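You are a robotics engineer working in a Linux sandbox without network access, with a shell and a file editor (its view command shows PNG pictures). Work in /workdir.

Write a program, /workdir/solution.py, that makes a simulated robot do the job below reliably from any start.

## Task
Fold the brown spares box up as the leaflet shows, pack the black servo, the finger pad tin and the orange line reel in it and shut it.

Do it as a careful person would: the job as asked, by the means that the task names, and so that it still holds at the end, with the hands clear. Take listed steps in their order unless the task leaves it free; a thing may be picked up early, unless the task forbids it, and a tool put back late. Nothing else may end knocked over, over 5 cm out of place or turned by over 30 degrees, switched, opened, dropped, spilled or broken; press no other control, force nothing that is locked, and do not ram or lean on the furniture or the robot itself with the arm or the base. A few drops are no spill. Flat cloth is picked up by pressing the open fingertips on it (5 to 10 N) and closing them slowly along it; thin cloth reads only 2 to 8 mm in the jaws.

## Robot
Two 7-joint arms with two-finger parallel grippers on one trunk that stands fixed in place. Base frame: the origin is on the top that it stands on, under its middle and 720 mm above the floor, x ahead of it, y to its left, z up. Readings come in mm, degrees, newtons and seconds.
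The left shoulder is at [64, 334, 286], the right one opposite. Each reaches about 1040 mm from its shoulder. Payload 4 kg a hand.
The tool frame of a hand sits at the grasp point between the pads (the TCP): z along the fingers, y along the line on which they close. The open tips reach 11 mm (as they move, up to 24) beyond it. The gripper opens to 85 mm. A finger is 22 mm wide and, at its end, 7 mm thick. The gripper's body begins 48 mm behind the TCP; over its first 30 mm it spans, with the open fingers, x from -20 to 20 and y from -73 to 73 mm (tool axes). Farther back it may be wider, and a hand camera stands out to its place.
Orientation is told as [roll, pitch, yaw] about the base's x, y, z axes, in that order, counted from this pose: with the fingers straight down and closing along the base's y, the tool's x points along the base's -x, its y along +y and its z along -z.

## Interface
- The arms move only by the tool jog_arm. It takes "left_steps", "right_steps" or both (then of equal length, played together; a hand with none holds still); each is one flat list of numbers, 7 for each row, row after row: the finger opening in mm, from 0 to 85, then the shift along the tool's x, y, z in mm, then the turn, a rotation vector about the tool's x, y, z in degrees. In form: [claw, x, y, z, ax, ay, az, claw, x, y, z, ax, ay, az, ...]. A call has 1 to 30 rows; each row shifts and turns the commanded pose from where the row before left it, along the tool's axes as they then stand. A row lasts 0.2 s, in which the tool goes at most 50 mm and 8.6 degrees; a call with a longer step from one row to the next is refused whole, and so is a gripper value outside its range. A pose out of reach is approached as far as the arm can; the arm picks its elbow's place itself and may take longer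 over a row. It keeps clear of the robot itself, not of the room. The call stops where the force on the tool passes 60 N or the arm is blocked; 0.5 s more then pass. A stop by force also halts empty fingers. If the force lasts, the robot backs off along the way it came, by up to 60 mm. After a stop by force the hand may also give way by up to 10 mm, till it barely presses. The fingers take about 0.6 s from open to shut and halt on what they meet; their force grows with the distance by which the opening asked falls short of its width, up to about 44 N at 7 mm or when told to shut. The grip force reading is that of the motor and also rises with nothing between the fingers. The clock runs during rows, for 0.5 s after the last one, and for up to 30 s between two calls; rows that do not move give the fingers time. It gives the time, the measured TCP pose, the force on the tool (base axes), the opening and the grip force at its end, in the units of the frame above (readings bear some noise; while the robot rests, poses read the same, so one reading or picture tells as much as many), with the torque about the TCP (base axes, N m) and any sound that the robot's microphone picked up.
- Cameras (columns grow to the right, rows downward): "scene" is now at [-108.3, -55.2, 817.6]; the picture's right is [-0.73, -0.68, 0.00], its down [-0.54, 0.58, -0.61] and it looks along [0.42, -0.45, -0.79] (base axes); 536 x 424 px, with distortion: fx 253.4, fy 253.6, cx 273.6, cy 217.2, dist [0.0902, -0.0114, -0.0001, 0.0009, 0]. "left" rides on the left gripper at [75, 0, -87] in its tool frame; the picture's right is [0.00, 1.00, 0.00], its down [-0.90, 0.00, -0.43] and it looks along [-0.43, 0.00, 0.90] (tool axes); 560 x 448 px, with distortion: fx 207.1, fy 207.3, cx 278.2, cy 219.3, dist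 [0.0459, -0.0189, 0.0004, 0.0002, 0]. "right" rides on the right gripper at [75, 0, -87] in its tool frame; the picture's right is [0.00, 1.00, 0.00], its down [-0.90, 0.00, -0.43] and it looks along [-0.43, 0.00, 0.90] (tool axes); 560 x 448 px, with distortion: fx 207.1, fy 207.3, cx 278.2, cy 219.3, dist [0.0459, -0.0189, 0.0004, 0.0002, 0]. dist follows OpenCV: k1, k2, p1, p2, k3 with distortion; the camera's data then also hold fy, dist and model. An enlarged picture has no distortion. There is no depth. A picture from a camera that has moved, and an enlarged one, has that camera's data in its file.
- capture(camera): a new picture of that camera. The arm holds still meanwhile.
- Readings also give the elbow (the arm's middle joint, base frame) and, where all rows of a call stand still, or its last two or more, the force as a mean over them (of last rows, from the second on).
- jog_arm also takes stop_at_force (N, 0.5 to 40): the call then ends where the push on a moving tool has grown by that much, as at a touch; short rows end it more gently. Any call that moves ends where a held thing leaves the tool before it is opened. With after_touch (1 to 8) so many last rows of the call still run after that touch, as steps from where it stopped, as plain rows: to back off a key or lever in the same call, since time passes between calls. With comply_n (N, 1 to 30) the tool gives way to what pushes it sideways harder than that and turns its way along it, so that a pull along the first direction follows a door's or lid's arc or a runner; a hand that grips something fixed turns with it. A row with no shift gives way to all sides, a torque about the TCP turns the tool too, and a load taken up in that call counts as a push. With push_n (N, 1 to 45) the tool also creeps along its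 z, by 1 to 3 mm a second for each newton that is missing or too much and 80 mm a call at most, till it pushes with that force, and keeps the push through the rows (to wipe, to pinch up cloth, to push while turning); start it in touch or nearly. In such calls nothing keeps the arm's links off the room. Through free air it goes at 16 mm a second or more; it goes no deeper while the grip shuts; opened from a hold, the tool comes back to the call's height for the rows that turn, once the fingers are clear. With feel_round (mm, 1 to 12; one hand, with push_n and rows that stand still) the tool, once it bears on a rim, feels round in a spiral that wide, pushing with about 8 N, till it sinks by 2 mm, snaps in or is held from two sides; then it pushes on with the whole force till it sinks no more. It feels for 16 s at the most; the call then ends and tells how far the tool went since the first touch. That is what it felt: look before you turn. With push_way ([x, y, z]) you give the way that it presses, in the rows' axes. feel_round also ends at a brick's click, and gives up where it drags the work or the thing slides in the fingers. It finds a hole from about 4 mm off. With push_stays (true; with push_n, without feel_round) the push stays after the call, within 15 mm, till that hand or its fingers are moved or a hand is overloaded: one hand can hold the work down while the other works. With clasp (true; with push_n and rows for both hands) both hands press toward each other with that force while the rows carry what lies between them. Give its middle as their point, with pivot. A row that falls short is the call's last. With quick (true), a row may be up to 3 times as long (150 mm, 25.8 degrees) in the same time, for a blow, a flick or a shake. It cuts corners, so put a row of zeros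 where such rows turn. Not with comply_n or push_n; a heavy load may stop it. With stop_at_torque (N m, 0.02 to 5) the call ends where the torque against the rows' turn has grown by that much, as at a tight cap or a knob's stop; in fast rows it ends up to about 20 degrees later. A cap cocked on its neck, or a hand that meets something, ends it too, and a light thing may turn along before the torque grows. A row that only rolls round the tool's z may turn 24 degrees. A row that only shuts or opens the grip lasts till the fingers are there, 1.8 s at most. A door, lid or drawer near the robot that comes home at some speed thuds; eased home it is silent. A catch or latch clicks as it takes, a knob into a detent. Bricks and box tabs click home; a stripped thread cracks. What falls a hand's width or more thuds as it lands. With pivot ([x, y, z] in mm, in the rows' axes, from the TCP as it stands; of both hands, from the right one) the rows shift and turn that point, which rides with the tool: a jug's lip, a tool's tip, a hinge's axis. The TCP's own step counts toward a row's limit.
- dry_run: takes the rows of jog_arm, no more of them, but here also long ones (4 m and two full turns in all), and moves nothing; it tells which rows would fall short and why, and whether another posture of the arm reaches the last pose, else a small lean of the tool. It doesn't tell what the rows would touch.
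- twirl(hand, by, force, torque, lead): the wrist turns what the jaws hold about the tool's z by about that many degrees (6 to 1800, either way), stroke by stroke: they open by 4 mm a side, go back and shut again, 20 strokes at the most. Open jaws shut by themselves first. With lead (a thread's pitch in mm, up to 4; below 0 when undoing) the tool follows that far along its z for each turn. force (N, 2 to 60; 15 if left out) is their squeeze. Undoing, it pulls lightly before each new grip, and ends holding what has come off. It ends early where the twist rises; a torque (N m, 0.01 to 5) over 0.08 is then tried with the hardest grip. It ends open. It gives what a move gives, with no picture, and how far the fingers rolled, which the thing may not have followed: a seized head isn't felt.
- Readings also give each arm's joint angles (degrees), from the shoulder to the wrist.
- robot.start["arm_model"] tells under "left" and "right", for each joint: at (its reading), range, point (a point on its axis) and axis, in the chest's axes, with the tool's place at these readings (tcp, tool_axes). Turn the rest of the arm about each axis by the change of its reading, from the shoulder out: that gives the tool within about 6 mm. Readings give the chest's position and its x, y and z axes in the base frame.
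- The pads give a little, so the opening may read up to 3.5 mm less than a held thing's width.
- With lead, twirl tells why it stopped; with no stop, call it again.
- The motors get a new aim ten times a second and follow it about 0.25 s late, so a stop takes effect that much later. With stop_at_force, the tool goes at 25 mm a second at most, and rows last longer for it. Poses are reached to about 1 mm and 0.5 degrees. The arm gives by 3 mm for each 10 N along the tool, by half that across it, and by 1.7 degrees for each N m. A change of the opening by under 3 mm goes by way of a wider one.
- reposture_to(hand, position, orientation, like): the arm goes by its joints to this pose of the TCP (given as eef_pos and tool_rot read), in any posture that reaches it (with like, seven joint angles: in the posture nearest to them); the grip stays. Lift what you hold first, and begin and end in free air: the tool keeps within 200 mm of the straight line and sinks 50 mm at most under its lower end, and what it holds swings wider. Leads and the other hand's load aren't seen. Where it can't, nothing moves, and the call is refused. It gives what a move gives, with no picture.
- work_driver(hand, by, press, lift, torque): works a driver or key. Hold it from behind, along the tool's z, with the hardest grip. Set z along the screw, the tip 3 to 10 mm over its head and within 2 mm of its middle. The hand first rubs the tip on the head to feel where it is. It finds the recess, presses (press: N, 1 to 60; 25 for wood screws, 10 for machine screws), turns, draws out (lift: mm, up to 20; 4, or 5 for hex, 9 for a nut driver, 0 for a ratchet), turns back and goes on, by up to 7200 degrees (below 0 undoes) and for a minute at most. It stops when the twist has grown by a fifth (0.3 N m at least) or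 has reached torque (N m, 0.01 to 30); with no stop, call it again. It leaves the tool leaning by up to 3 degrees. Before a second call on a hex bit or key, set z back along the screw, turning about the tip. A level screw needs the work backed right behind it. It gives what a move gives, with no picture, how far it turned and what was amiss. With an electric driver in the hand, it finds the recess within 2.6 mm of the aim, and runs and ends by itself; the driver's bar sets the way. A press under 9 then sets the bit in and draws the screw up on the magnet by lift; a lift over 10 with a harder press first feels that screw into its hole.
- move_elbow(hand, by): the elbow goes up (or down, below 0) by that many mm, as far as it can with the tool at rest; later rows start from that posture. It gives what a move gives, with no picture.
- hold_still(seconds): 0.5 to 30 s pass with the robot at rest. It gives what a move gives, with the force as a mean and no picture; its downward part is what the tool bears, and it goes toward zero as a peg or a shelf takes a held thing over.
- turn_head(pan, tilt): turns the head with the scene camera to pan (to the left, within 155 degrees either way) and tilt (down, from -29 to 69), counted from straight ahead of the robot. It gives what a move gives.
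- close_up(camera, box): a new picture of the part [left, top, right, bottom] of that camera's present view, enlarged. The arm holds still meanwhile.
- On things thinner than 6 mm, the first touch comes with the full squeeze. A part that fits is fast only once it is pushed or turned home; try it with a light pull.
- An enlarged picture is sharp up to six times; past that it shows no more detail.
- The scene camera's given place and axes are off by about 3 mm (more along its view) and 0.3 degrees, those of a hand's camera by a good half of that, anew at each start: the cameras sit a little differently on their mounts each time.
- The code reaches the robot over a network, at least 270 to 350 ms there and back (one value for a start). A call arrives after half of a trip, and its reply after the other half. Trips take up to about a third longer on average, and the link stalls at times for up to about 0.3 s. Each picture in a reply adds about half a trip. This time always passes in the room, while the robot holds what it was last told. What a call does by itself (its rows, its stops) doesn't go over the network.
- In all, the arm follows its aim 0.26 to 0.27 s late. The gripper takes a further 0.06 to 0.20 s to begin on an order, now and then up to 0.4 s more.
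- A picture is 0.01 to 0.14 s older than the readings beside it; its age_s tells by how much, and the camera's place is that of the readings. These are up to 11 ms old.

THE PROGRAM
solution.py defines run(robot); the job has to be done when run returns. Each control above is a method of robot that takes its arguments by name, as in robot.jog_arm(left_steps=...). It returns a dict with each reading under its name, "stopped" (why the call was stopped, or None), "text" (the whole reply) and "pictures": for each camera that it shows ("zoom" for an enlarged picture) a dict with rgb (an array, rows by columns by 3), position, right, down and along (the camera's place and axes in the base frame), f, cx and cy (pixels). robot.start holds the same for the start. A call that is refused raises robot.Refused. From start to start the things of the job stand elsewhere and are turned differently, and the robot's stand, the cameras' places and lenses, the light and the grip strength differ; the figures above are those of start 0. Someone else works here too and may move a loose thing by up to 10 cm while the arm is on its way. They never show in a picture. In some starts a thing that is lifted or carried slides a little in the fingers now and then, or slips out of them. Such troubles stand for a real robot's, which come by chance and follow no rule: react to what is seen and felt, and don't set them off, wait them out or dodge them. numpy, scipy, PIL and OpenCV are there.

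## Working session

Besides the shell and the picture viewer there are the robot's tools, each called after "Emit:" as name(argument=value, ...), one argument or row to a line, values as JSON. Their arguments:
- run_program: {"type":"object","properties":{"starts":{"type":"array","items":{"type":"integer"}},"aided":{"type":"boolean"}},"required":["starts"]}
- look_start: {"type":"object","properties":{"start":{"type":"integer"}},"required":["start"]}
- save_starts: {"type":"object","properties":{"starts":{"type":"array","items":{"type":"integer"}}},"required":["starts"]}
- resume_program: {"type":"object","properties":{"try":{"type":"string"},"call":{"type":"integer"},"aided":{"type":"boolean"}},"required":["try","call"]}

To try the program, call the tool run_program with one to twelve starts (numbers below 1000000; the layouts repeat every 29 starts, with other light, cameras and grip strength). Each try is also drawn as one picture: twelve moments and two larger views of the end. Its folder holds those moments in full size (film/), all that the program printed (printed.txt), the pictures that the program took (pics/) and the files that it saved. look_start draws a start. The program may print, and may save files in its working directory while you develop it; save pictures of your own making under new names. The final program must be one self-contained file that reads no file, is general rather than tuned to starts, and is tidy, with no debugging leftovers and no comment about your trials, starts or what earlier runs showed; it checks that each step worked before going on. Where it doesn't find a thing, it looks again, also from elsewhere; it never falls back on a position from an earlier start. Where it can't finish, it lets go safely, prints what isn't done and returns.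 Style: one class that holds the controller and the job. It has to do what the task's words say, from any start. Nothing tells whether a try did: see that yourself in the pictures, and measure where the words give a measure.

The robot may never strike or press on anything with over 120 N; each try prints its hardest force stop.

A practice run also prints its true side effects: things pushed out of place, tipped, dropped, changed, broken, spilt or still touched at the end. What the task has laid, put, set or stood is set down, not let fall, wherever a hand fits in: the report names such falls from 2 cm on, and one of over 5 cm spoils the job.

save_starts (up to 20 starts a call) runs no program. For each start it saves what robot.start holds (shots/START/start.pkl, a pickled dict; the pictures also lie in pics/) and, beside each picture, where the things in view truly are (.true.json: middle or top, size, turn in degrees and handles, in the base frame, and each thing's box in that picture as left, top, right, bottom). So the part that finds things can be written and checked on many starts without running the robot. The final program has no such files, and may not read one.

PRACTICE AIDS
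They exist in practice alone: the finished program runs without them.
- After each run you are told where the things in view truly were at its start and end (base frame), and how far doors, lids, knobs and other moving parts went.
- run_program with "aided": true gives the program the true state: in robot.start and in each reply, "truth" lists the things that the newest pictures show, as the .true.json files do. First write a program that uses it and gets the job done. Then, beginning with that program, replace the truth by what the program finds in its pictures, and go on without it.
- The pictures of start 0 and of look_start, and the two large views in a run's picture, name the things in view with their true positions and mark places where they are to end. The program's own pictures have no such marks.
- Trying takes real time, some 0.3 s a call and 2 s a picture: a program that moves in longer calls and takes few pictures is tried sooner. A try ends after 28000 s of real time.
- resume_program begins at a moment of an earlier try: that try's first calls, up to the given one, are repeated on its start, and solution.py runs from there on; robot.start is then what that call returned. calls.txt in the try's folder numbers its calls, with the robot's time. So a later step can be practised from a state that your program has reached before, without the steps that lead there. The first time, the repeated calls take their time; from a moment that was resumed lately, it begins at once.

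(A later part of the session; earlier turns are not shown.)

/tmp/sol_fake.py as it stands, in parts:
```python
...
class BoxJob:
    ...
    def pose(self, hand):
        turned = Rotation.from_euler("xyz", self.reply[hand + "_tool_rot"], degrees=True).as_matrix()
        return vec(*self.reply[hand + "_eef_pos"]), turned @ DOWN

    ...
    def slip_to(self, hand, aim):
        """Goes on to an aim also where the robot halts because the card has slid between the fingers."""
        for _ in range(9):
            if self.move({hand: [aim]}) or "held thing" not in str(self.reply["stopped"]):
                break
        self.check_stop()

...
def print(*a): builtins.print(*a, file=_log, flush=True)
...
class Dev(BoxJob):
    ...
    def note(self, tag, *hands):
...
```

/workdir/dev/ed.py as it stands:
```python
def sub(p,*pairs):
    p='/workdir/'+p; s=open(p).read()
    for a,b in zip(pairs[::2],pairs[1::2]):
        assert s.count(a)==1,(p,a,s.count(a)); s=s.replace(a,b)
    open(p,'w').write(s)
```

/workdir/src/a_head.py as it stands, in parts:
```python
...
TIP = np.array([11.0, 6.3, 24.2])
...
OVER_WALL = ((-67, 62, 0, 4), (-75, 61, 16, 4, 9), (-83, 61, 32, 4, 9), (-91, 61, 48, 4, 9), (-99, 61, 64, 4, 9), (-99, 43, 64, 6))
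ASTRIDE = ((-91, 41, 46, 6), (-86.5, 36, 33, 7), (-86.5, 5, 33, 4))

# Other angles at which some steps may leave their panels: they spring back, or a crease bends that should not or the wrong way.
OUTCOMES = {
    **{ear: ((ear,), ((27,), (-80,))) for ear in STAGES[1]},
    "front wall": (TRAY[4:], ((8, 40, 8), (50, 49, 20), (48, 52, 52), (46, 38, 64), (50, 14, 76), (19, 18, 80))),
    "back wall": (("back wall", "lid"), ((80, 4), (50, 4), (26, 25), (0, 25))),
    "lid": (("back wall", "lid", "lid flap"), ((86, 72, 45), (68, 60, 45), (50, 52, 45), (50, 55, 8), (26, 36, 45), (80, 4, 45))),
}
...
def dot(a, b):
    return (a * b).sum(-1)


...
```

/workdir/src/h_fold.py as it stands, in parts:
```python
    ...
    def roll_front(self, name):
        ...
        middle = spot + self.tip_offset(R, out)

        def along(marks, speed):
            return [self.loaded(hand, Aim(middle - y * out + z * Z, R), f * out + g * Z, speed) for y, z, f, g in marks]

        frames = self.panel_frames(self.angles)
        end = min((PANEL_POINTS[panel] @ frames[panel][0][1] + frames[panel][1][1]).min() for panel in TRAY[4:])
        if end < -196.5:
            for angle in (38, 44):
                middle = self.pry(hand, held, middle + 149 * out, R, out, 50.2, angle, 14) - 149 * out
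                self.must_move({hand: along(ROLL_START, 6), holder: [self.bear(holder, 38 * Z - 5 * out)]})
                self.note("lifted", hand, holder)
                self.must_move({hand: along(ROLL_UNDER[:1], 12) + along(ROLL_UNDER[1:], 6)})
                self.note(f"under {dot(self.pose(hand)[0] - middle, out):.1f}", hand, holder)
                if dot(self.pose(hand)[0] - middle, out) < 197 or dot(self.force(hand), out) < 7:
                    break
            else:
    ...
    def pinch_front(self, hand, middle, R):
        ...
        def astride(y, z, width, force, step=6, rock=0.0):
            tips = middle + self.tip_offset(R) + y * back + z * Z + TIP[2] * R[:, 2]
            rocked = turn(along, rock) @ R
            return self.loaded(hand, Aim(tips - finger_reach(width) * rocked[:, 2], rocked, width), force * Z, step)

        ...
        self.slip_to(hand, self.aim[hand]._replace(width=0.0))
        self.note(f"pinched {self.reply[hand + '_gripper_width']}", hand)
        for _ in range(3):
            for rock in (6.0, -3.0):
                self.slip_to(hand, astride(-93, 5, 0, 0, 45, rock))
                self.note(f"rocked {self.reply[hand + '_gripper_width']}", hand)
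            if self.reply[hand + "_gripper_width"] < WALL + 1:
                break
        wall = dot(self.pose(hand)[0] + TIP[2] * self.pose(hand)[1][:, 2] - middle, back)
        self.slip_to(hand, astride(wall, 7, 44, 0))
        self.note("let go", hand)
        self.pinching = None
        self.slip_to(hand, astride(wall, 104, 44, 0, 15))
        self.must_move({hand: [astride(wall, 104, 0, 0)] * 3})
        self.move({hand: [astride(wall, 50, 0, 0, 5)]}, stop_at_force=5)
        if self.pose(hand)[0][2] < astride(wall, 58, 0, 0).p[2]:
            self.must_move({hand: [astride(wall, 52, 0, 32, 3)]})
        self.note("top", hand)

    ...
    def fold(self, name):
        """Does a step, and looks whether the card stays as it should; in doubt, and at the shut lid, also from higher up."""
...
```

```bash
cd /workdir; cat > /tmp/fw.py <<'E'
import glob,re
for f in sorted(glob.glob('runs/0[67]*_start*/log.txt')):
    run=f.split('/')[1]
    if int(run[:3])<65: continue
    ang={}; out=[]; seen=set()
    L=[l for l in open(f) if re.match(r'\d+ \d+ +\. ',l)]
    on=False
    for i,l in enumerate(L):
        tag=l.split('. ',1)[1].split(':')[0].split(' ')[0]
        tail=l.split('|',1)[1] if '|' in l else ''
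        for k,v in re.findall(r'\b(IW|WT|FW)(-?\d+)',tail): ang[k]=int(v)
        if tag=='pried' and i+1<len(L) and 'lifted' in L[i+1]: on=True
        if on and tag in('pried','lifted','upright','rolled','opened','astride','top') and tag not in seen:
            seen.add(tag); out.append(f"{tag[:3]} {ang.get('FW',0)}/{ang.get('WT',0)}/{ang.get('IW',0)}")
    s=int(run.split('start')[1])
    if out: print(run[:3],s,s%29,' '.join(f'{o:14}' for o in out))
E
python /tmp/fw.py | sort -k3,3n -k1,1n
```

```text
065 0 0 pri 0/18/18    lif 11/16/15   upr 17/58/15   rol 91/58/15   ope 83/88/25   ast 88/97/52   top 90/87/92  
069 29 0 pri 0/16/17    lif 14/49/17   upr 12/64/14   rol 91/61/14   ope 83/88/24   ast 89/96/57   top 89/85/94  
073 29 0 pri 0/17/19    lif 19/44/19   upr 19/54/16   rol 91/54/16   ope 86/88/23   ast 19/122/5   top 17/56/17  
074 0 0 pri 0/18/21    lif 24/33/21   upr 26/43/20   rol 92/46/18   ope 86/82/26   ast 89/97/55   top 89/86/94  
075 58 0 pri 0/16/21    lif 19/42/21   upr 19/52/18   rol 91/56/18   ope 84/88/28   ast 88/96/53   top 90/85/94  
065 1 1 pri 0/16/20    lif 10/16/18   upr 18/54/18   rol 91/54/18   ope 87/89/21   ast 87/97/52   top 90/90/89  
066 1 1 pri 0/16/19    lif 18/47/19   upr 20/54/17   rol 91/57/17   ope 83/88/25   ast 88/96/56   top 90/90/90  
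073 1 1 pri 0/17/19    lif 18/44/19   upr 20/54/16   rol 91/54/16   ope 84/80/35   ast 89/96/57   top 89/84/95  
066 2 2 pri 0/18/18    lif 16/49/18   upr 16/61/14   rol 91/61/14   ope 86/93/18   ast 89/97/56   top 89/88/91  
075 60 2 pri 0/17/19    lif 17/47/19   upr 17/58/17   rol 91/58/17   ope 82/88/24   ast 88/97/53   top 90/89/90  
065 3 3 pri 0/16/19    lif 10/16/16   upr 16/59/17   rol 91/59/15   ope 84/90/23   ast 89/97/55   top 89/90/89  
066 3 3 pri 0/17/16    lif 16/50/16   upr 13/64/13   rol 91/62/13   ope 84/91/20   ast 88/96/55   top 90/84/95  
067 3 3 pri 0/16/21    lif 17/45/21   upr 17/55/19   rol 91/55/19   ope 86/89/23   ast 88/97/54   top 90/90/89  
073 3 3 pri 0/20/20    lif 28/34/20   upr 26/46/18   rol 91/52/18   ope 85/84/23   ast 88/97/53   top 90/84/95  
066 4 4 pri 0/16/24    lif 19/41/24   upr 21/49/21   rol 91/52/21   ope 85/86/29   ast 88/96/53   top 90/86/93  
067 4 4 pri 0/18/19    lif 18/47/19   upr 18/58/15   rol 91/58/15   ope 82/89/22   ast 89/97/59   top 89/87/92  
074 4 4 pri 0/17/21    lif 19/43/21   upr 19/54/18   rol 91/56/18   ope 84/89/24   ast 89/97/56   top 89/87/92  
067 5 5 pri 0/16/19    lif 18/43/19   upr 18/54/16   rol 91/56/16   ope 89/92/18   ast 89/97/57   top 89/86/93  
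075 63 5 pri 0/16/20    lif 18/44/20   upr 18/55/17   rol 91/55/17   ope 82/88/25   ast 88/97/52   top 90/87/92  
067 6 6 pri 0/15/20    lif 14/48/20   upr 14/60/17   rol 91/60/17   ope 83/87/29   ast 88/96/56   top 90/86/93  
074 6 6 pri 0/16/19    lif 16/47/19   upr 16/58/17   rol 91/58/17   ope 83/86/30   ast 89/96/57   top 89/85/94  
067 7 7 pri 0/18/17    lif 16/51/17   upr 16/65/14   rol 91/61/14   ope 84/90/21   ast 88/96/55   top 90/88/91  
074 7 7 pri 0/18/18    lif 19/44/18   upr 19/56/14   rol 91/56/14   ope 83/88/25   ast 89/97/59   top 89/84/95  
067 8 8 pri 0/16/20    lif 17/48/20   upr 17/59/18   rol 91/55/15   ope 85/89/22   ast 88/97/55   top 90/87/92  
074 8 8 pri 0/17/21    lif 20/38/21   upr 20/50/21   rol 91/54/19   ope 82/88/23   ast 88/97/53   top 8/148/29  
075 66 8 pri 0/16/18    lif 14/50/18   upr 11/68/16   rol 91/60/14   ope 83/89/22   ast 89/96/56   top 89/86/93  
065 9 9 pri 0/17/19    lif 10/15/16   upr 17/57/17   rol 91/57/17   ope 83/89/23   ast 88/97/51   top 51/58/63  
066 9 9 pri 0/18/19    lif 20/43/19   upr 22/53/15   rol 91/56/17   ope 83/90/21   ast 88/96/52   top 90/88/91  
075 67 9 pri 0/17/22    lif 22/37/22   upr 22/48/19   rol 91/52/19   ope 84/84/28   ast 89/97/56   top 89/90/89  
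074 10 10 pri 0/16/22    lif 22/38/22   upr 22/48/22   rol 91/53/18   ope 83/86/27   ast 88/96/55   top 90/86/93  
067 11 11 pri 0/18/17    lif 15/51/17   upr 15/66/14   rol 91/60/12   ope 83/89/22   ast 89/97/56   top 91/86/93  
074 11 11 pri 0/12/13    lif 2/64/17    upr 8/71/12    rol 91/71/15   ope 84/88/26   ast 88/97/54   top 90/85/94  
067 12 12 pri 0/20/18    lif 20/45/18   upr 22/53/15   rol 91/55/15   ope 83/90/20   ast 88/97/54   top 90/86/93  
075 70 12 pri 0/16/19    lif 16/47/19   upr 16/58/16   rol 91/56/16   ope 84/89/25   ast 88/96/55   top 90/86/93  
065 13 13 pri 0/17/18    lif 11/14/15   upr 15/60/16   rol 91/60/16   ope 91/93/16   ast 89/98/53   top 89/70/106 
075 71 13 pri 0/16/19    lif 16/48/19   upr 16/58/19   rol 91/58/16   ope 83/88/25   ast 88/97/52   top 90/90/89  
076 100 13 pri 0/17/22    lif 22/36/22   upr 20/52/21   rol 91/52/19   ope 86/90/23   ast 88/92/61   top 90/87/92  
067 14 14 pri 0/17/18    lif 16/50/18   upr 16/60/14   rol 91/60/14   ope 84/91/22   ast 88/96/56   top 90/85/94  
073 14 14 pri 0/16/22    lif 19/42/22   upr 21/51/18   rol 91/55/18   ope 82/85/29   ast 88/96/53   top 90/87/92  
076 101 14 pri 0/21/19    lif 23/39/19   upr 21/52/16   rol 91/55/16   ope 83/89/23   ast 88/96/55   top 90/82/97  
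066 15 15 pri 0/16/20    lif 16/47/20   upr 14/62/18   rol 91/60/15   ope 83/88/26   ast 88/96/56   top 90/84/96  
073 15 15 pri 0/17/20    lif 21/41/20   upr 19/55/16   rol 91/55/16   ope 85/90/24   ast 88/97/53   top 90/84/95  
076 102 15 pri 0/19/19    lif 21/41/19   upr 21/53/16   rol 91/55/16   ope 85/90/25   ast 88/97/54   top 90/86/94  
067 16 16 pri 0/15/19    lif 15/48/22   upr 12/65/19   rol 91/59/16   ope 87/93/21   ast 89/97/56   top 89/88/91  
074 16 16 pri 0/16/18    lif 13/53/18   upr 13/68/16   rol 91/60/13   ope 83/89/22   ast 89/97/59   top 89/83/96  
076 103 16 pri 0/16/22    lif 20/38/22   upr 19/49/22   rol 91/49/19   ope 86/89/23   ast 89/97/58   top 89/88/91  
066 17 17 pri 0/18/18    lif 16/48/18   upr 16/59/16   rol 91/59/16   ope 84/90/25   ast 89/97/56   top 89/84/95  
073 17 17 pri 0/17/18    lif 16/48/18   upr 16/58/15   rol 91/58/15   ope 86/92/19   ast 89/97/56   top 89/86/93  
076 104 17 pri 0/16/25    lif 30/21/25   upr 24/24/41   rol 92/29/41   ope 86/47/67   ast 89/38/106  top 52/32/90  
067 18 18 pri 0/16/23    lif 21/37/23   upr 21/47/21   rol 91/52/21   ope 84/84/29   ast 88/96/53   top 90/88/91  
073 18 18 pri 0/15/22    lif 17/45/22   upr 17/57/19   rol 91/57/19   ope 84/89/25   ast 88/96/53   top 90/86/93  
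076 105 18 pri 0/17/20    lif 19/43/20   upr 18/58/18   rol 91/58/16   ope 81/84/31   ast 89/96/58   top 89/90/90  
067 19 19 pri 0/21/16    lif 19/48/16   upr 19/63/14   rol 91/58/12   ope 84/92/17   ast 89/97/55   top 89/88/92  
074 19 19 pri 0/15/20    lif 14/49/22   upr 11/68/19   rol 91/59/15   ope 82/86/29   ast 88/78/72   top 90/83/96  
076 106 19 pri 0/17/22    lif 21/38/22   upr 20/50/21   rol 91/52/19   ope 85/70/46   ast 89/94/60   top 89/87/92  
069 49 20 pri 0/16/18    lif 14/49/18   upr 8/70/16    rol 91/59/12   ope 84/91/19   ast 89/97/59   top 89/86/93  
073 49 20 pri 0/16/18    lif 16/47/18   upr 13/66/18   rol 91/57/13   ope 91/77/19   ast 80/87/19   top 25/70/11  
074 20 20 pri 0/14/34    lif 30/16/34   upr 24/16/55   rol 91/18/58   ope 82/16/103  ast 90/13/128  top 72/4/116  
075 78 20 pri 0/15/20    lif 13/50/22   upr 13/66/19   rol 91/57/15   ope 82/87/26   ast 88/90/62   top 90/88/92  
076 107 20 pri 0/19/19    lif 24/36/19   upr 21/51/18   rol 91/51/16   ope 83/86/24   ast 89/97/59   top 89/86/93  
075 79 21 pri 0/16/18    lif 16/47/18   upr 14/61/16   rol 91/61/16   ope 82/86/27   ast 88/89/63   top 90/85/94  
076 108 21 pri 0/18/21    lif 22/36/21   upr 21/49/20   rol 91/53/20   ope 84/89/25   ast 89/96/57   top 89/89/90  
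065 22 22 pri 0/15/21    lif 10/13/19   upr 16/59/20   rol 91/54/17   ope 84/75/38   ast 88/95/56   top 90/87/92  
066 22 22 pri 0/16/22    lif 19/42/24   upr 14/62/21   rol 91/55/17   ope 81/84/30   ast 89/89/60   top 89/85/94  
073 22 22 pri 0/16/22    lif 21/37/22   upr 14/63/22   rol 91/54/16   ope 84/74/40   ast 89/96/58   top 89/86/93  
076 109 22 pri 0/15/26    lif 22/36/26   upr 17/59/24   rol 91/52/20   ope 85/57/58   ast 88/57/95   top 42/34/75  
074 23 23 pri 0/19/18    lif 20/43/18   upr 18/55/16   rol 91/55/14   ope 84/91/18   ast 89/97/58   top 78/48/37  
075 81 23 pri 0/16/21    lif 19/44/21   upr 19/58/19   rol 91/55/16   ope 84/88/24   ast 89/97/55   top 89/85/94  
076 110 23 pri 0/15/19    lif 14/48/21   upr 10/71/18   rol 91/61/15   ope 83/87/28   ast 89/93/63   top 89/87/92  
069 53 24 pri 0/16/22    lif 20/41/22   upr 20/50/20   rol 91/52/20   ope 85/78/38   ast 88/94/56   top 90/87/92  
073 53 24 pri 0/16/23    lif 20/42/23   upr 20/51/19   rol 91/54/19   ope 86/86/27   ast 89/97/51   top 89/88/91  
066 25 25 pri 0/19/16    lif 19/46/16   upr 14/65/14   rol 91/60/11   ope 84/89/24   ast 89/97/57   top 89/84/95  
073 54 25 pri 0/14/21    lif 14/50/24   upr 12/70/21   rol 91/58/16   ope 85/90/25   ast 88/97/53   top 90/86/93  
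075 83 25 pri 0/17/16    lif 0/2/1      upr 0/0/98     rol 0/4/59     ope 0/4/57     ast 0/4/57     top 0/4/53    
076 112 25 pri 0/17/22    lif 20/40/22   upr 14/62/21   rol 91/57/17   ope 88/91/22   ast 88/97/57   top 89/87/92  
065 26 26 pri 0/18/18    lif 11/16/15   upr 18/57/14   rol 91/57/16   ope 84/90/22   ast 88/97/51   top 90/88/91  
074 27 27 pri 0/15/21    lif 16/45/23   upr 20/50/19   rol 91/52/19   ope 82/87/26   ast 87/72/76   top 90/87/92  
075 86 28 pri 0/18/18    lif 17/46/18   upr 17/58/14   rol 91/58/14   ope 82/86/28   ast 88/90/63   top 90/85/94  
```

```bash
cd /workdir; cat dev/e30.py dev/mk.sh; sed -n 1,75p dev/devjob.py; sed -n 165,190p dev/devjob.py; sed -n 108,118p runs/076_start109/calls.txt | cut -c1-120; sed -n 150,159p runs/076_start104/calls.txt | cut -c1-120
```

```text
def run(robot):
    j = Dev(robot)
    j.aim = {h: Aim(*j.pose(h), 0.0) for h in HANDS}
    name = 'lid' if 'front wall' in j.done else 'left back ear'
    if name != 'lid':
        j.done = ['right side', 'left side', 'left front ear', 'right back ear']; j.angles = j.angles_after(j.done); j.guesses = [dict(j.angles)]
    if hasattr(j, 'tp') and 'box' in [t['name'].replace('brown spares ', '') for t in robot.start['truth']]: j.place = j.tp
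    j.find_box(HANDS)
    if name != 'lid':
        real = lambda ways: BoxJob.must_move(j, ways)
        def slow(ways):
            if len(ways.get('left', ())) > 12:
                for k, aim in enumerate(ways['left']):
                    if k == 0 or aim is not ways['left'][k - 1]:
                        real({**ways, 'left': [aim]} if k == 0 else {'left': [aim]})
                        j.call('capture', camera='left') if k % 2 == 0 else None
                        j.note(f'k{k}', 'left', 'right')
            else: real(ways)
        Dev.must_move = lambda self, ways: slow(ways)
    try:
        j.fold(name)
    except Setback as e: print('setback', e)
    builtins.print('end')
#!/bin/bash
# mk.sh eN [run call]... : build experiment (with the states saved after those calls of those runs)
cd /workdir; cat src/*.py dev/devjob.py dev/$1.py > solution.py; shift
if [ -n "$1" ]; then python - "$@" >> solution.py <<'P'
import sys,glob,pickle,base64
out=[]
for run,call in zip(sys.argv[1::2],sys.argv[2::2]):
    f=open(sorted(glob.glob(f'/workdir/runs/{run}*'),key=len)[0]+'/states.pkl','rb')
    while 1:
        n,s=pickle.load(f)
        if n==int(call): break
    out.append(base64.b64encode(pickle.dumps(s)))
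print('STATE =',repr(out))
P
fi
python -m py_compile solution.py


import builtins, time, pickle, traceback, os
np.set_printoptions(precision=1, suppress=True, linewidth=220)
_log = open('log.txt', 'w')
def print(*a): builtins.print(*a, file=_log, flush=True)
SHORT = lambda n: ''.join(w[0] for w in n.split()).upper() if ' ' in n else n
OVERRIDE = False; MOST_FAILS = 8


class Dev(BoxJob):
    def __init__(self, robot):
        self.T = {}; self.ncall = 0; self.npic = 0
        if 'STATE' in globals():
            import base64
            sts = [pickle.loads(base64.b64decode(s)) for s in STATE]
            self.which = which = int(np.argmin([sum(np.linalg.norm(s['aim'][h][0] - robot.start[h + '_eef_pos']) for h in HANDS) for s in sts]))
            self.__dict__.update(sts[which]); self.which = which; self.fails = 0; self.__dict__.setdefault('rolled', False); self.__dict__.setdefault('bumped', False); self.__dict__.setdefault('packed', set()); self.__dict__.setdefault('fallen', {}); self.__dict__.setdefault('barred', []); self.plan = None; self.robot = robot; self.reply = robot.start
            self.aim = {h: Aim(*x) for h, x in self.aim.items()}; self.steps, self.scores, self.shaped = {}, {}, (None, None); self.carrying = self.carrying and (*self.carrying[:2], Aim(*self.carrying[2]))
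            self.npic = 0
        else:
            BoxJob.__init__(self, robot)
        self.fake = 'Fake' in str(type(robot)); self.cpu = time.process_time()
        self.upd(robot.start)

    def state(self):
        return {k: ({h: tuple(x) for h, x in v.items()} if k == 'aim' else (*v[:2], tuple(v[2])) if k == 'carrying' and v else v) for k, v in self.__dict__.items() if k not in ('robot', 'reply', 'steps', 'scores', 'shaped', 'shots')}

    def upd(self, r):
        new = {t['name'].replace('brown spares box', '').strip() or 'box': t for t in r.get('truth', []) or []}
        self.T.update(new)
        if 'box' in new:
            b = new['box']; o = vec(*b['centre'][:2], 0); yaw = b['yaw']; t = new.get('lid flap')
            if 'inside' in new: o = vec(*new['inside']['top'][:2], 0) + 2 * turn(Z, yaw)[:, 1] * -1
            if t and 'lid' in self.T and 'back wall' in self.T and abs(self.T['lid']['now']) < 3 and abs(self.T['back wall']['now']) < 3:
                d = vec(*t['pivot']) - o; yaw += wrap(np.degrees(np.arctan2(d[1], d[0])) - 90 - yaw)
            self.tp = o, turn(Z, yaw)

    def call(self, name, **a):
        before = self.reply
        if not self.fake:
            with open('states.pkl', 'ab') as f: pickle.dump((self.ncall, self.state()), f)
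        r = BoxJob.call(self, name, **a)
        keep = lambda d: {k: v for k, v in d.items() if k not in ('pictures', 'truth', 'arm_model')}
        if name in ('jog_arm', 'move_elbow') and not self.fake:
            with open('calls.pkl', 'ab') as f: pickle.dump((name, a, keep(before), keep(r)), f)
        self.upd(r); self.ncall += 1
        if self.fake and 'left_steps' in a and hasattr(self, 'inside'): self.clicks = 2
        if name == 'capture':
            p = r['pictures'][a['camera']]
            self.shots = getattr(self, 'shots', [])[-7:] + [({**p, 'rgb': cv2.imencode('.png', p['rgb'])[1]}, keep(self.reply))]
        if r.get('stopped'): print(self.ncall, 'STOP', name, r['stopped'][:110])
        for k in r:
            if 'leant' in k or 'touch' in k or 'short by' in str(r[k]) and k != 'text': print(self.ncall, 'KEY', k, r[k])
        if name == 'move_elbow': print('  elbow', a['hand'], round(a['by']), before[a['hand'] + '_joint angles'][2], r[a['hand'] + '_joint angles'][2])
        return r

    def log_look(self, kind, n, state, *args):
        with open('looks.pkl', 'ab') as f: pickle.dump((self.ncall, kind, self.shots[-n:], state, args, dict(self.T), getattr(self, 'tp', None)), f)

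    def truths(self):
        t = self.T['leaflet']; self.leaflet = (vec(*t['centre'][:2], 0), turn(Z, t['yaw']))
        self.place = self.tp
        for n in ITEMS:
            if n in self.T: self.items[n] = (vec(*self.T[n]['centre'][:2], self.T[n]['foot_top_z'][0]), self.T[n]['yaw'])

    def survey(self):
        if self.fake:
            self.find_table([self.view(p) for p in self.robot.start['pictures'].values()]); self.truths()
            self.limber_up(); return
        BoxJob.survey(self)
        print(self.ncall, self.reply['time'], 'survey', self.as_slide(self.place), self.leaflet[0], {SHORT(n): v[0][:2] for n, v in self.items.items()})
        if 'leaflet' in self.T: print('   leaflet error', self.leaflet[0][:2] - self.T['leaflet']['centre'][:2], round(wrap(heading_of(self.leaflet[1]) - self.T['leaflet']['yaw']), 1))

    def look(self, *cameras):
    def attempt(self, action):
        def loud():
            try: action()
            except (Setback, self.robot.Refused):
                print('   in', ' < '.join(f.name for f in traceback.extract_tb(__import__('sys').exc_info()[2])[:1:-1])); self.fails = getattr(self, 'fails', 0) + (.4 if isinstance(__import__('sys').exc_info()[1], Lost) else 1); raise
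        if getattr(self, 'fails', 0) >= MOST_FAILS and action == self.work: return 'too many setbacks'
        return BoxJob.attempt(self, loud)
108 265.3 s capture
109 265.8 s capture
110 270.1 s jog_arm
111 271.4 s move_elbow
112 273.2 s jog_arm
113 274.9 s move_elbow
114 275.3 s capture
115 275.7 s capture
116 278.7 s jog_arm
117 279.7 s jog_arm
118 281.7 s jog_arm
150 341.5 s capture
151 345.5 s jog_arm
152 348.9 s jog_arm
153 350.2 s move_elbow
154 352.8 s jog_arm
155 355.6 s jog_arm
156 355.9 s capture
157 356.5 s capture
158 359.0 s jog_arm
159 361.0 s jog_arm
```

```bash
cd /workdir; cp -r src old/src_076; python - <<'E'
import sys
sys.path.insert(0,'dev')
from ed import sub
sub('src/h_fold.py', "for angle in (38, 44):", "for angle in STRIP_PRIES:",
"""        wall = dot(self.pose(hand)[0] + TIP[2] * self.pose(hand)[1][:, 2] - middle, back)
""",
"""        wall = dot(self.pose(hand)[0] + TIP[2] * self.pose(hand)[1][:, 2] - middle, back)
        for _ in range(3):
            for z, width, force, step in DRAW_DOWN if self.clicks < 2 else ():
                self.slip_to(hand, astride(wall, z, width, force, step))
                self.note(f"draw {z} {self.reply[hand + '_gripper_width']}", hand)
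""")
sub('src/a_head.py', "ASTRIDE = ((-91, 41, 46, 6), (-86.5, 36, 33, 7), (-86.5, 5, 33, 4))\n",
"""ASTRIDE = ((-91, 41, 46, 6), (-86.5, 36, 33, 7), (-86.5, 5, 33, 4))

# The stroke with which the pinch draws the inner wall down: z of the fingertips, the opening, the force that they bear upward, the step.
DRAW_DOWN = ((6, 17, 0, 45), (22, 17, 0, 9), (22, 0, 0, 45), (9, 0, 25, 5))

# How far the front strip is pried up, and how far if it has fallen flat again.
STRIP_PRIES = (36, 40)
""")
E
cat > dev/e32.py <<'E'
STRIP_PRIES = (39, 40)


def run(robot):
    j = Dev(robot)
    try:
        j.fold('front wall')
    except Setback as e: print('setback', e)
    builtins.print('end')
E
bash dev/mk.sh e32 076_start109 115 076_start104 157
```

```text
(no output)
```

Emit:
resume_program(
  try="076_start109",
  call=115,
  aided=true,
)

```text
start 109: the program ran to its end; ended at 370 s after 45 calls; force stops 0; side effects: none; picture: runs/077_start109/film.png
truly, at the start (base frame, mm): brown spares box middle [302.0, -366.0, 2.0], turned 64.0 degrees; black servo middle [438.0, -623.0, 10.0], turned 22.0 degrees; brown spares box inside top [300.0, -366.0, 3.0], turned 64.0 degrees; finger pad tin middle [540.0, -514.0, 10.0], turned -79.0 degrees; orange line reel middle [651.0, -454.0, 10.0], turned 101.0 degrees; brown spares box right front ear middle [463.0, -317.0, 2.0], turned to -0.0 degrees (shut 90.0, open 0.0); leaflet middle [569.0, -141.0, 133.0], turned -48.0 degrees; brown spares box inner wall middle [460.0, -445.0, 2.0], turned to 0.0 degrees (shut 90.0, open 0.0); brown spares box wall top middle [436.0, -433.0, 2.0], turned to -0.0 degrees (shut 90.0, open 0.0); brown spares box front wall middle [411.0, -420.0, 2.0], turned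 to -0.0 degrees (shut 90.0, open 0.0); brown spares box right side middle [354.0, -262.0, 2.0], turned to 0.0 degrees (shut 90.0, open 0.0); brown spares box left front ear middle [360.0, -525.0, 2.0], turned to -0.0 degrees (shut 90.0, open 0.0); brown spares box right back ear middle [245.0, -209.0, 2.0], turned to 0.0 degrees (shut 90.0, open 0.0); brown spares box left side middle [250.0, -470.0, 2.0], turned to 0.0 degrees (shut 90.0, open 0.0); brown spares box back wall middle [193.0, -312.0, 2.0], turned to -0.0 degrees (shut 90.0, open 0.0); brown spares box right lid wing middle [134.0, -164.0, 2.0], turned to 0.0 degrees (shut 90.0, open 0.0)
truly, at the end (base frame, mm): brown spares box middle [247.0, -281.0, 2.0], turned 10.0 degrees; black servo middle [579.0, -641.0, 10.0], turned 29.0 degrees; brown spares box inside top [247.0, -280.0, 3.0], turned 10.0 degrees; finger pad tin middle [540.0, -514.0, 10.0], turned -79.0 degrees; orange line reel middle [651.0, -454.0, 10.0], turned 101.0 degrees; brown spares box lid flap middle [188.0, 62.0, 2.0], turned to 0.0 degrees (shut 90.0, open 0.0); brown spares box lid middle [207.0, -48.0, 2.0], turned to -0.0 degrees (shut 90.0, open 0.0); brown spares box left lid wing middle [102.0, -62.0, 2.0], turned to 0.0 degrees (shut 90.0, open 0.0); brown spares box right lid wing middle [311.0, -26.0, 2.0], turned to 0.2 degrees (shut 90.0, open 0.0); brown spares box back wall middle [227.0, -162.0, 2.0], turned to 0.0 degrees (shut 90.0, open 0.0); brown spares box left back ear middle [165.0, -198.0, 29.0], turned to 84.4 degrees (shut 90.0, open 0.0); brown spares box right front ear middle [327.0, -365.0, 29.0], turned to 84.3 degrees (shut 90.0, open 0.0); brown spares box right back ear middle [296.0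, -176.0, 29.0], turned to 84.7 degrees (shut 90.0, open 0.0); brown spares box inner wall middle [266.0, -388.0, 56.0], turned to 71.5 degrees (shut 90.0, open 0.0); brown spares box front wall middle [266.0, -393.0, 20.0], turned to 48.8 degrees (shut 90.0, open 0.0); brown spares box right side middle [340.0, -266.0, 26.0], turned to 84.5 degrees (shut 90.0, open 0.0)
truly, parts that move: brown spares box right front ear turns from 90 (shut) to 0 (open) degrees: -0 at the start, -77.2 to 149.7 on the way, 84.3 at the end; brown spares box inner wall turns from 90 (shut) to 0 (open) degrees: 0 at the start, 0 to 121.8 on the way, 71.5 at the end; brown spares box wall top turns from 90 (shut) to 0 (open) degrees: -0 at the start, -0 to 61.3 on the way, 33.4 at the end; brown spares box front wall turns from 90 (shut) to 0 (open) degrees: -0 at the start, -0.1 to 91 on the way, 48.8 at the end; brown spares box right side turns from 90 (shut) to 0 (open) degrees: 0 at the start, -0.1 to 160.8 on the way, 84.5 at the end; brown spares box left front ear turns from 90 (shut) to 0 (open) degrees: -0 at the start, -77.5 to 148.7 on the way, 83.9 at the end; brown spares box right back ear turns from 90 (shut) to 0 (open) degrees: 0 at the start, -77.1 to 150.8 on the way, 84.7 at the end; brown spares box left side turns from 90 (shut) to 0 (open) degrees: 0 at the start, 0 to 160.9 on the way, 84.2 at the end
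end
```

```bash
cd /workdir; grep -E "^[0-9]+ [0-9]+ +\. |STOP" runs/077_start109/log.txt | sed -E 's/ [lr] tip\[[^]]*\] e\[[^]]*\] F\[[^]]*\] \|/ |/2' | cut -c1-160
```

```text
120 285   . down: r tip[ -13.2 -217.     1. ] e[2 2 1] F[1 1 4] l tip[-15.9  81.5   3.7] e[ 1 -7 22] F[ 2  5 34] |  
121 287   . push: r tip[ -13.  -211.4    1. ] e[ 4 -7  1] F[  0 -19   1] l tip[-15.9  81.5   3.7] e[-1 -6 24] F[-2 10 38] |  
122 291   . pried: r tip[ -12.9 -199.5   33.4] e[ 4 -6  3] F[ -1 -16  10] l tip[-15.8  81.6   3.7] e[-1 -6 24] F[-2  9 39] | IW27 WT15 
123 297   . lifted: r tip[ -14.5 -164.3   63.9] e[1 0 1] F[-1 -3  2] l tip[-15.8  81.6   3.7] e[ 1 -8 24] F[ 0  6 37] | IW32 WT32 FW21 
124 301   . under 191.4: r tip[ -14.2 -203.1    4.4] e[ 1 -1  2] F[ 0 -6  2] l tip[-15.8  81.5   3.7] e[ 1 -8 24] F[ 1  7 38] | IW17 WT16 FW2 
125 305   . upright: r tip[ -15.2 -155.3   34.8] e[ 1 -1  1] F[-3 -8  4] l tip[-15.8  81.5   3.7] e[ 1 -8 24] F[ 0  6 38] | IW29 WT57 FW17 
126 309   . rolled: r tip[-15.1 -67.5  67.5] e[0 1 2] F[-1 -1  0] l tip[-15.8  81.5   3.7] e[ 1 -8 24] F[ 1  5 37] | RFE96 IW24 WT48 FW91 LFE96 
127 314   . opened: r tip[-14.8 -97.1  45.1] e[0 2 1] F[0 2 5] w64.9/2.0 l tip[-15.8  81.4   3.7] e[ 1 -8 24] F[ 0  4 37] | RFE89 IW57 WT60 FW84 RS86 LFE89 LS86
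130 318   . astride: r tip[-14.4 -84.6   7.5] e[1 2 2] F[1 2 1] w33.2/0.9 | IW89 FW88 
133 324   . pinched 9.5: r tip[-13.9 -91.9   8.1] e[1 1 1] F[ 1 -3  0] | IW118 FW90 RS88 LS88 | box [-1.  1.] 0.5 1 
134 326   . rocked 10.9: r tip[-14.1 -93.3   7. ] e[1 1 0] F[ 0 -1 -2] | IW120 
135 327   . rocked 9.1: r tip[-14.9 -92.    9.8] e[0 1 3] F[ 0 -2  2] |  | box [-2.  1.] 0.5 1 
136 329   . draw 6 17.8: r tip[-14.2 -90.2   9.8] e[1 2 2] F[1 2 0] w17.8/1.1 | IW116 WT53 
137 330   . draw 22 17.8: r tip[-15.6 -90.1  26.3] e[-1  2  2] F[ 1  2 -2] w17.8/1.4 | BW4 | box [-2. -1.] 0.5 4 
138 331   . draw 22 10.7: r tip[-15.5 -91.9  24.9] e[0 1 1] F[ 0 -1 -1] | IW121 WT57 | box [-2. -0.] 0.5 4 
139 333   . draw 9 9.4: r tip[-16.  -91.6  11.1] e[0 0 8] F[-1 -4 16] | IW119 WT60 BW0 
140 335   . draw 6 17.6: r tip[-15.1 -89.9   9.8] e[0 2 2] F[-2  1  0] w17.6/1.1 | IW115 WT54 
141 337   . draw 22 17.2: r tip[-13.4 -89.7  24.6] e[2 2 0] F[ 1  3 -2] w17.2/0.8 | BW4 | box [-0. -1.] 0.5 4 
142 338   . draw 22 10.3: r tip[-13.4 -91.9  23.1] e[ 2  1 -1] F[ 0 -2  0] | IW122 WT57 | box [-1. -0.] 0.5 4 
143 340   . draw 9 9.1: r tip[-14.5 -92.3   9.4] e[2 0 6] F[ 0 -8 19] | IW119 WT60 BW0 
144 341   . draw 6 17.6: r tip[-14.5 -90.2   8.3] e[1 2 0] F[0 0 1] w17.6/1.8 | IW116 WT53 
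145 342   . draw 22 17.6: r tip[-14.5 -89.1  24.5] e[1 3 0] F[-1  3 -2] w17.6/1.1 | BW5 | box [-1. -0.] 0.5 5 
146 344   . draw 22 10.7: r tip[-14.1 -92.2  23.3] e[ 1  1 -1] F[ 0 -2 -6] | IW122 WT57 | box [-1. -0.] 0.5 5 
147 346   . draw 9 9.0: r tip[-15.2 -92.2   6.8] e[1 0 4] F[ 2 -6 10] | IW119 WT60 BW0 
148 347   . let go: r tip[-14.1 -90.6   9.6] e[1 1 0] F[0 1 0] w44.5/0.6 | IW104 WT48 FW88 
151 STOP jog_arm stopped in row 11 (right hand): the force on the tool changed by as much as was asked; the commanded pose now 
151 354   . top: r tip[-15.1 -90.8  61.3] e[0 0 0] F[1 0 0] | RFE84 IW80 WT36 FW49 RS85 LFE84 LS85 | box [-2. -4.] 0.5  
160 369   . done front wall: | IW72 WT33 
```

```bash
cd /workdir; cp old/src_076/a_head.py old/src_076/h_fold.py src/; python - <<'E'
import sys
sys.path.insert(0,'dev')
from ed import sub
sub('src/h_fold.py', "for angle in (38, 44):", "for angle in (35, 36, 38):")
E
grep -v "^  elbow" runs/076_start112/log.txt | awk '$1+0>=322 && $1+0<=432' | cut -c1-210 | head -60; echo; grep -v "^  elbow" runs/076_start108/log.txt | awk '$1+0>=380 && $1+0<=430' | cut -c1-200 | head -40
```

```text
327 815   box [181.1 148.5  88.4] moved 1.2 err [ 1.2 -0.1] 0.4 LF58/45
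336 839   box [173.6 149.5  88.3] moved 7.6 WIDE err [1.7 7.5] 0.3 LF58/45
336 839 STEP lid 22 left at [ -8. 368.] 87 [-20, 18] hold [   0. -118.] -90 [0, -24]
337 847   . behind: l tip[ -1.7 358.5  43. ] e[-2  0  0] F[ 0  0 -1] r tip[  -0.3 -107.5   34.6] e[0 0 0] F[ 0 -1  0] | BW24 
338 KEY left hand out of reach, approached as far as the arm can row 9 (row 9: the arm would meet the robot's body; short by 6.0 mm and 0.0 degrees)
338 851   . setback: a hand did not reach its aim: | BW32 lid8 LF50 
345 863   box [168.6 151.   87.1] moved 6.2 WIDE err [1.7 4.5] -0.9 LF59/50
345 PLAN [206, 140, 85]lid cpu 371
345 863 SLIDE right 3 at [ 91.5 -45.   50.2] z [ 0.  0. -1.]
346 KEY left hand out of reach, approached as far as the arm can row 1 (row 1: the arm would meet the robot's body; short by 32.0 mm and 6.0 degrees)
357 906   box [-39.4 151.   87.1] moved 208.0 err [-421.9  143. ] 73.1 lid5/19
357 906 SLIDE right 12 at [ 91.5 -42.4  47.4] z [ 0.   0.5 -0.9]
361 913   box [-271.4  151.    87.1] moved 232.0 err [-647.   199.1] 73.1 lid5/19
361 913 SLIDE left 8 at [-91.5  43.9  49.5] z [-0.  -0.2 -1. ]
371 940   box [439.  269.    6.5] moved 759.6 WIDE err [ 30.7 131.5] -24.5 lid5/19
371 940 SLIDE right 18 at [-91.5  45.   50.2] z [ 0.  0. -1.]
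378 967   box [ 428.5  178.  -169.2] moved 535.1 WIDE err [-12.1 212.3] 170.8 LF44/54 BW86/22 lid72/16
378 967 SLIDE right 19 at [91.5 -1.1 49.5] z [-0.  -0.2 -1. ]
384 986   box [ 461.   185.  -159.9] moved 43.5 WIDE err [ 11.1 207.5] 179.1 LF45/54 LLW100/93 BW86/21 lid72/14
384 986 SLIDE right 21 at [91.5 -1.1 49.5] z [-0.  -0.2 -1. ]
387 998   box [ 473.   234.  -172.6] moved 63.3 err [ 23.8 245.8] 173.4 LF44/54 BW95/17 lid75/12
387 998 SLIDE right 20 at [91.5 43.9 49.5] z [-0.  -0.2 -1. ]
390 1004   box [ 501.5  238.  -178.7] moved 34.1 err [ 17.  243.5] 175.3 LF45/54 BW89/16 lid78/12
390 1004 SLIDE right 21 at [91.5 43.9 49.5] z [ 0.  -0.2 -1. ]
393 1009   box [528.5 237.5 174.6] moved 33.5 err [ 19.5 242.1] 174.6 LF45/54 BW92/16 lid76/12
393 1009 SLIDE right 20 at [91.5 43.9 49.5] z [ 0.  -0.2 -1. ]
395 1013   box [ 527.5  228.  -179.2] moved 20.7 err [  4.4 233.1] -178.2 LF46/54 BW86/15 lid72/12
395 1013 SLIDE right 21 at [91.5 43.9 49.5] z [-0.  -0.2 -1. ]
398 1020   box [525.5 237.5 179.3] moved 10.7 err [  4.4 242.6] -179.7 LF45/54 BW84/15 lid70/12
404 1035   box [224.2 140.9  82.9] moved 19.3 err [  8.  261.2] 177.9 LF45/54 LLW100/90 BW92/6 lid77/11
404 1035   . setback: the blank could not be slid to where both hands reach it: | BW6 lid11 LLW90 LF54 | box [ -1. 261.] -2.1  
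410 1051   box [229.  139.   79.3] moved 12.0 WIDE err [ 14.8 265.8] 174.3 LLW100/90 lid-2/11
410 PLAN [207, 151, 82]lid cpu 452
410 1051 SLIDE right 3 at [ 91.5 -45.   50.2] z [ 0.  0. -1.]
413 1077   box [238.  141.5  84.8] moved 19.0 err [  3.4 275. ] 179.8 LF45/54 LLW100/90 BW86/5 lid72/11
413 1077 SLIDE right 3 at [ 91.5 -45.   50.2] z [ 0.  0. -1.]
415 1081   box [198.  145.5  83.8] moved 40.3 err [  4.4 234.8] 178.8 LF44/54 LLW100/90 BW84/5 lid81/11
415 1081 SLIDE right 2 at [ 91.5 -45.   50.2] z [ 0.  0. -1.]
417 1085   box [193.  145.5  83.8] moved 5.0 err [  4.8 229.8] 178.8 LF45/54 LLW100/90 BW86/5 lid72/11
423 1095   box [216.8 151.   82.1] moved 10.0 err [  2.2 242.7] -179.9 LLW100/90 BW24/0
431 1117   . setback: the box was not seen: | BW0 lid10 | box [  3. 243.] 0.1  

395 851   orange line reel NOT SEEN
416 884   orange line reel NOT SEEN
425 894   . setback: the orange line reel did not stay where it was seen: |  | box [-3. -3.] 0.2  
429 897   box [351.6 -61.2  51.8] moved 4.6 err [ 3.  -1.3] -0.2 
429 PLAN [352, -61, 52]BW [281, -56, 5]lid cpu 111
429 897 CARRY orange line reel [232. 666.] 1
```

```bash
cd /workdir; cat src/g_drag.py | sed -n 60,159p; sed -n 60,180p src/f_carry.py
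```

```text
        poses = []
        for name in ("right side", "left side"):
            if name in done:
                point, out = vec(*PANELS[name][1], 26), vec(*PANELS[name][2], 0)
                along = np.cross(Z, out)
                for station, flip, lean in itertools.product((-45, 0, 45), (90, -90), np.linspace(-42, 42, 7)):
                    R = self.tool_turn(np.degrees(np.arctan2(out[1], out[0])) + flip, lean * along[:2])
                    poses.append((point + (station - .5 * lean) * along - TIP[2] * R[:, 2], R, (lean / 20) ** 2))
        p, R, cost = map(np.array, zip(*poses))
        free = self.card_gap(self.hand_balls(p, R, 36), self.angles_after(done), ("right side", "left side")) > 0
        return p[free], R[free], cost[free]

    def slide_poses(self, hand, path, done):
        """Ways for a hand to take the blank along a path: by a wall, or by a fingertip while all is flat."""
        origin, axes = self.from_slide(path)
        if done:
            p, R, cost = self.handles(done)
            return origin + np.einsum("kij,nj->nki", axes, p), axes @ R[:, None], cost
        spots = [(x, y, CARD) for x in (-50, 0, 50) for y in (-60, 0, 60, 190, 270)]
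        ways = list(itertools.product(spots, (-90, 0, 90), (-40, -20, 0, 20, 40), (-25, 0, 25)))
        spot, style = np.array([way[0] for way in ways]), np.array([way[1:] for way in ways], float)
        at = origin + np.einsum("kij,nj->nki", axes, spot)
        span = at - self.shoulder[hand]
        bearing = np.degrees(np.arctan2(span[..., 1], span[..., 0]))
        R = turn(Z, bearing.ravel()).reshape(*bearing.shape, 3, 3) @ self.tool_turn(style[:, 0], style[:, 1:])[:, None]
        return at + self.tip_offset(R), R, (np.hypot(*style[:, 1:].T) / 12) ** 2 + np.abs(spot[:, 1] - 40) / 30

    def plan_slide(self, path, done, least):
        """The hand and its poses that take the blank farthest along a path in one go, with at least that clearance."""
        best = (0, None, None, None)
        for hand in HANDS:
            p, R, cost = self.slide_poses(hand, path, done)
            margin, alive = np.full(len(p), 30.0), np.arange(len(p))
            for k in range(len(path)):
                balls, ease = self.arm_shape(hand, p[alive, k][:, None] + np.outer((0, 60), Z), R[alive, k][:, None], 30)
                margin[alive] = np.minimum(margin[alive], np.minimum(ease, self.room_gap(hand, balls)).min(1))
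                alive = alive[margin[alive] > least]
                if not len(alive):
                    break
                i = alive[np.argmax((margin - cost)[alive])]
                worth = 40 * k + margin[i] - cost[i] - np.linalg.norm(p[i, 0] - self.aim[hand].p) / 60
                if k and (best[1] is None or worth > best[0]):
                    best = (worth, hand, p[i, :k + 1], R[i, :k + 1])
        return best[1:]

    def can_slide(self, path, done):
        """Whether the hands, taking turns, get the blank to the end of a path."""
        path = self.spaced(path)
        for _ in range(5):
            if self.travel(path[0], path[-1]) < 9:
                return True
            hand, p, _ = self.plan_slide(path, done, 9)
            if hand is None:
                break
            path = path[len(p) - 1:]
        return False

    def slide(self, hand, p, R):
        """Takes hold of the blank and slides it through these poses; tells whether it was still there to take."""
        width, before = 36.0 if self.done else 0.0, self.place
        above, way = Aim(p[0] + 60 * Z, R[0], width), [Aim(*pose) for pose in zip(p, R)]
        goals = {hand: above}
        if min(self.arms_apart(hand, aim, self.aim[OTHER[hand]]) for aim in way) < 50 or self.aim[OTHER[hand]].p[2] < 150:
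            goals[OTHER[hand]] = self.aside(OTHER[hand], above, *way)
        self.bring(goals)
        self.find_box([hand])
        shift = self.place[0] + self.place[1] @ ((p[0] - before[0]) @ before[1]) - p[0]
        if np.linalg.norm(shift) > 15:
            return False
        way = [aim._replace(p=aim.p + shift * (1 - k / len(way)), step=20) for k, aim in enumerate(way)]
        if self.done:
            self.must_move({hand: [way[0]._replace(p=way[0].p + 50 * Z, width=width)] + [way[0]._replace(width=w) for w in (width, 16, 8)]})
            self.pinch(hand)
            self.must_move({hand: way[1:]})
            self.pinch(hand, width)
        else:
            self.must_move({hand: self.press(hand, way[0], 10)})
            down = self.aim[hand].p - way[0].p
            self.must_move({hand: [aim._replace(p=aim.p + down, step=14) for aim in way[1:]]})
        self.lift_off(hand)
        return True

    def slide_to(self, goal, names, later):
        """Slides the blank to a slide place, in as many goes as it takes till these steps can be done there."""
        for _ in range(10):
            now = self.as_slide(self.place)
            goal = vec(*goal[:2], goal[2] if self.done else now[2])
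            near = self.travel(now, goal) < 9
            if near or self.travel(now, goal) < 60 and self.steps_at(now, self.done, 6.0)[0][:len(names)] == names:
                self.clear_way([now[None]], later)
                return
            path = self.spaced(self.slide_path(now, goal, self.done)[0])
            self.clear_way([path], later)
            hand, p, R = self.plan_slide(path, self.done, 3)
            if hand is None:
                break
            if self.slide(hand, p, R):
                self.relocate(path[len(p) - 1])
                self.find_box([hand])
        raise Setback("the blank could not be slid to where both hands reach it")
            take, leave, end = plan[1:]
            above = Aim(take.p + HIGH_LIFT * Z, take.R, ITEMS[name][0])
            if hand == plan[0] and np.linalg.norm(above.p - self.aim[hand].p) < 30 and self.twists(above.R, self.aim[hand].R) < 25:
                break
            hand = plan[0]
            self.bring({hand: above})
            if steady == 2:
                break
            views, before = self.look(hand), self.items[name][0]
            if self.find_item(name, views):
                steady = (steady + 1) * (np.linalg.norm(self.items[name][0] - before) < 6)
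            else:
                del self.items[name]
                self.seek_items(views + self.look("scene"))
                hand, steady = None, 0
        else:
            raise Setback(f"the {name} did not stay where it was seen")
        self.must_move({hand: [above, above._replace(p=take.p + 26 * Z, step=25)]})
        self.move({hand: [take._replace(width=above.width, step=5)]}, stop_at_force=5)
        if self.pose(hand)[0][2] > take.p[2] + 4:
            raise Lost(f"the fingers did not get round the {name}")
        self.carrying = hand, name, take
        del self.items[name]
        self.must_move({hand: [take]})
        self.check_grip()
        self.move({hand: [self.shifted(hand, LOW_LIFT * Z, 14)]})
        self.carry_to(leave)
        self.set_down(leave.p[2])
        self.items[name], views = end, self.look(hand)
        if not self.find_item(name, views):
            del self.items[name]
            raise Lost(f"the {name} was not seen where it was set down")
        self.review(views)
        return True

    def carries(self, hand):
        return bool(self.carrying) and self.carrying[0] == hand

    def check_grip(self):
        """Makes sure that what is carried is still in the hand; else notes where it was lost."""
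        hand, name, _ = self.carrying
        if self.reply[hand + "_gripper_width"] < 8 or "held thing" in str(self.reply["stopped"]):
            self.carrying, self.fallen[name] = None, self.pose(hand)[0]
            raise Lost(f"the {name} is not in the hand")

    def carry_to(self, aim):
        self.check_grip()
        try:
            self.bring({self.carrying[0]: aim._replace(p=aim.p + HIGH_LIFT * Z)})
        finally:
            self.check_grip()

    def set_down(self, height):
        """Lowers what is carried till it is felt to stand, with the TCP about at that height, and lets go."""
        hand, name, _ = self.carrying
        self.move({hand: [self.shifted(hand, (height + 22 - self.aim[hand].p[2]) * Z, 25)]})
        self.check_grip()
        self.move({hand: [self.shifted(hand, -30 * Z, 2.5)]}, stop_at_force=4)
        self.note("set down", hand)
        self.carrying = None
        if name in self.fallen:
            self.fallen[name] = self.aim[hand].p
        self.slip_to(hand, self.aim[hand]._replace(width=ITEMS[name][0]))
        self.lift_off(hand)

    def room_for(self, points, paths):
        """How far points on the table are from where the flat blank goes on these slide paths."""
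        origin, axes = self.from_slide(np.concatenate(paths))
        local = np.einsum("kij,nki->nkj", axes, points[:, None] - origin)[..., :2]
        return np.linalg.norm(local - np.clip(local, (-141, -200), (141, 371)), axis=-1).min(1)

    def park(self, name, paths):
        """Sets a thing on a free spot of the table, off these slide paths."""
        spots = self.table_grid(0.0, 30.0).reshape(-1, 3)
        spots = spots[(self.table_gaps(spots).min(-1) > 55) & (self.leaflet_gap(spots) > 80) & (self.trunk_gap(spots) > 70)]
        for other, (centre, _) in self.items.items():
            spots = spots[np.linalg.norm(spots - centre, axis=1) > (105 if other != name else 0)]
        room = self.room_for(spots, paths)
        far = np.linalg.norm(spots - paths[-1][-1] * (1, 1, 0), axis=1) + np.linalg.norm(spots - self.items[name][0], axis=1) / 2
        costs = np.maximum(110 - room, 0) / 3 + np.maximum(130 - self.table_gaps(spots)[:, 3], 0) / 6 + far / 40
        order = [k for k in np.argsort(costs) if room[k] > 78][:240:3]
        if not order or not self.carry(name, spots[order], costs[order]):
            raise Setback(f"no free spot was found for the {name}")

    def clear_way(self, paths, later):
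        """Takes the loose things off these slide paths and, where it can, off the later ones too."""
        for name in ITEMS:
            if not self.is_inside(name) and self.room_for(self.items[name][0][None], paths)[0] < 64:
                for count in range(len(later), -1, -1):
                    try:
                        self.park(name, paths + later[:count])
                        break
                    except Setback as error:
                        if self.carrying or isinstance(error, Lost) or name not in self.items or not count:
                            raise

    def is_inside(self, name):
        return "front wall" in self.done and np.abs((self.items[name][0] - self.place[0]) @ self.place[1]).max() < 80

    def spot_for(self, name):
        return self.place[0] + self.place[1] @ PACKED[name]

    def review(self, views):
        """Looks whether the packed things still lie on their spots."""
        for name in list(self.packed):
            if self.spot_item(name, views) and np.linalg.norm(self.items[name][0] - self.spot_for(name)) > 22:
                self.packed.remove(name)

    def pack(self):
        """Sets the things in the box. One that no hand can bring there at once is first set down nearer;
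        one that has fallen in is taken up again and set down, unless no hand fits round it."""
        for _ in range(9):
            name = next((name for name in ITEMS if name not in self.packed), None)
            if name is None:
                return
            carried = self.carry(name, self.spot_for(name)[None], np.zeros(1))
            if self.is_inside(name):
                self.packed.add(name)
            elif not carried:
                self.park(name, [self.as_slide(self.place)[None]])
        raise Setback("the things did not stay in the box")
```

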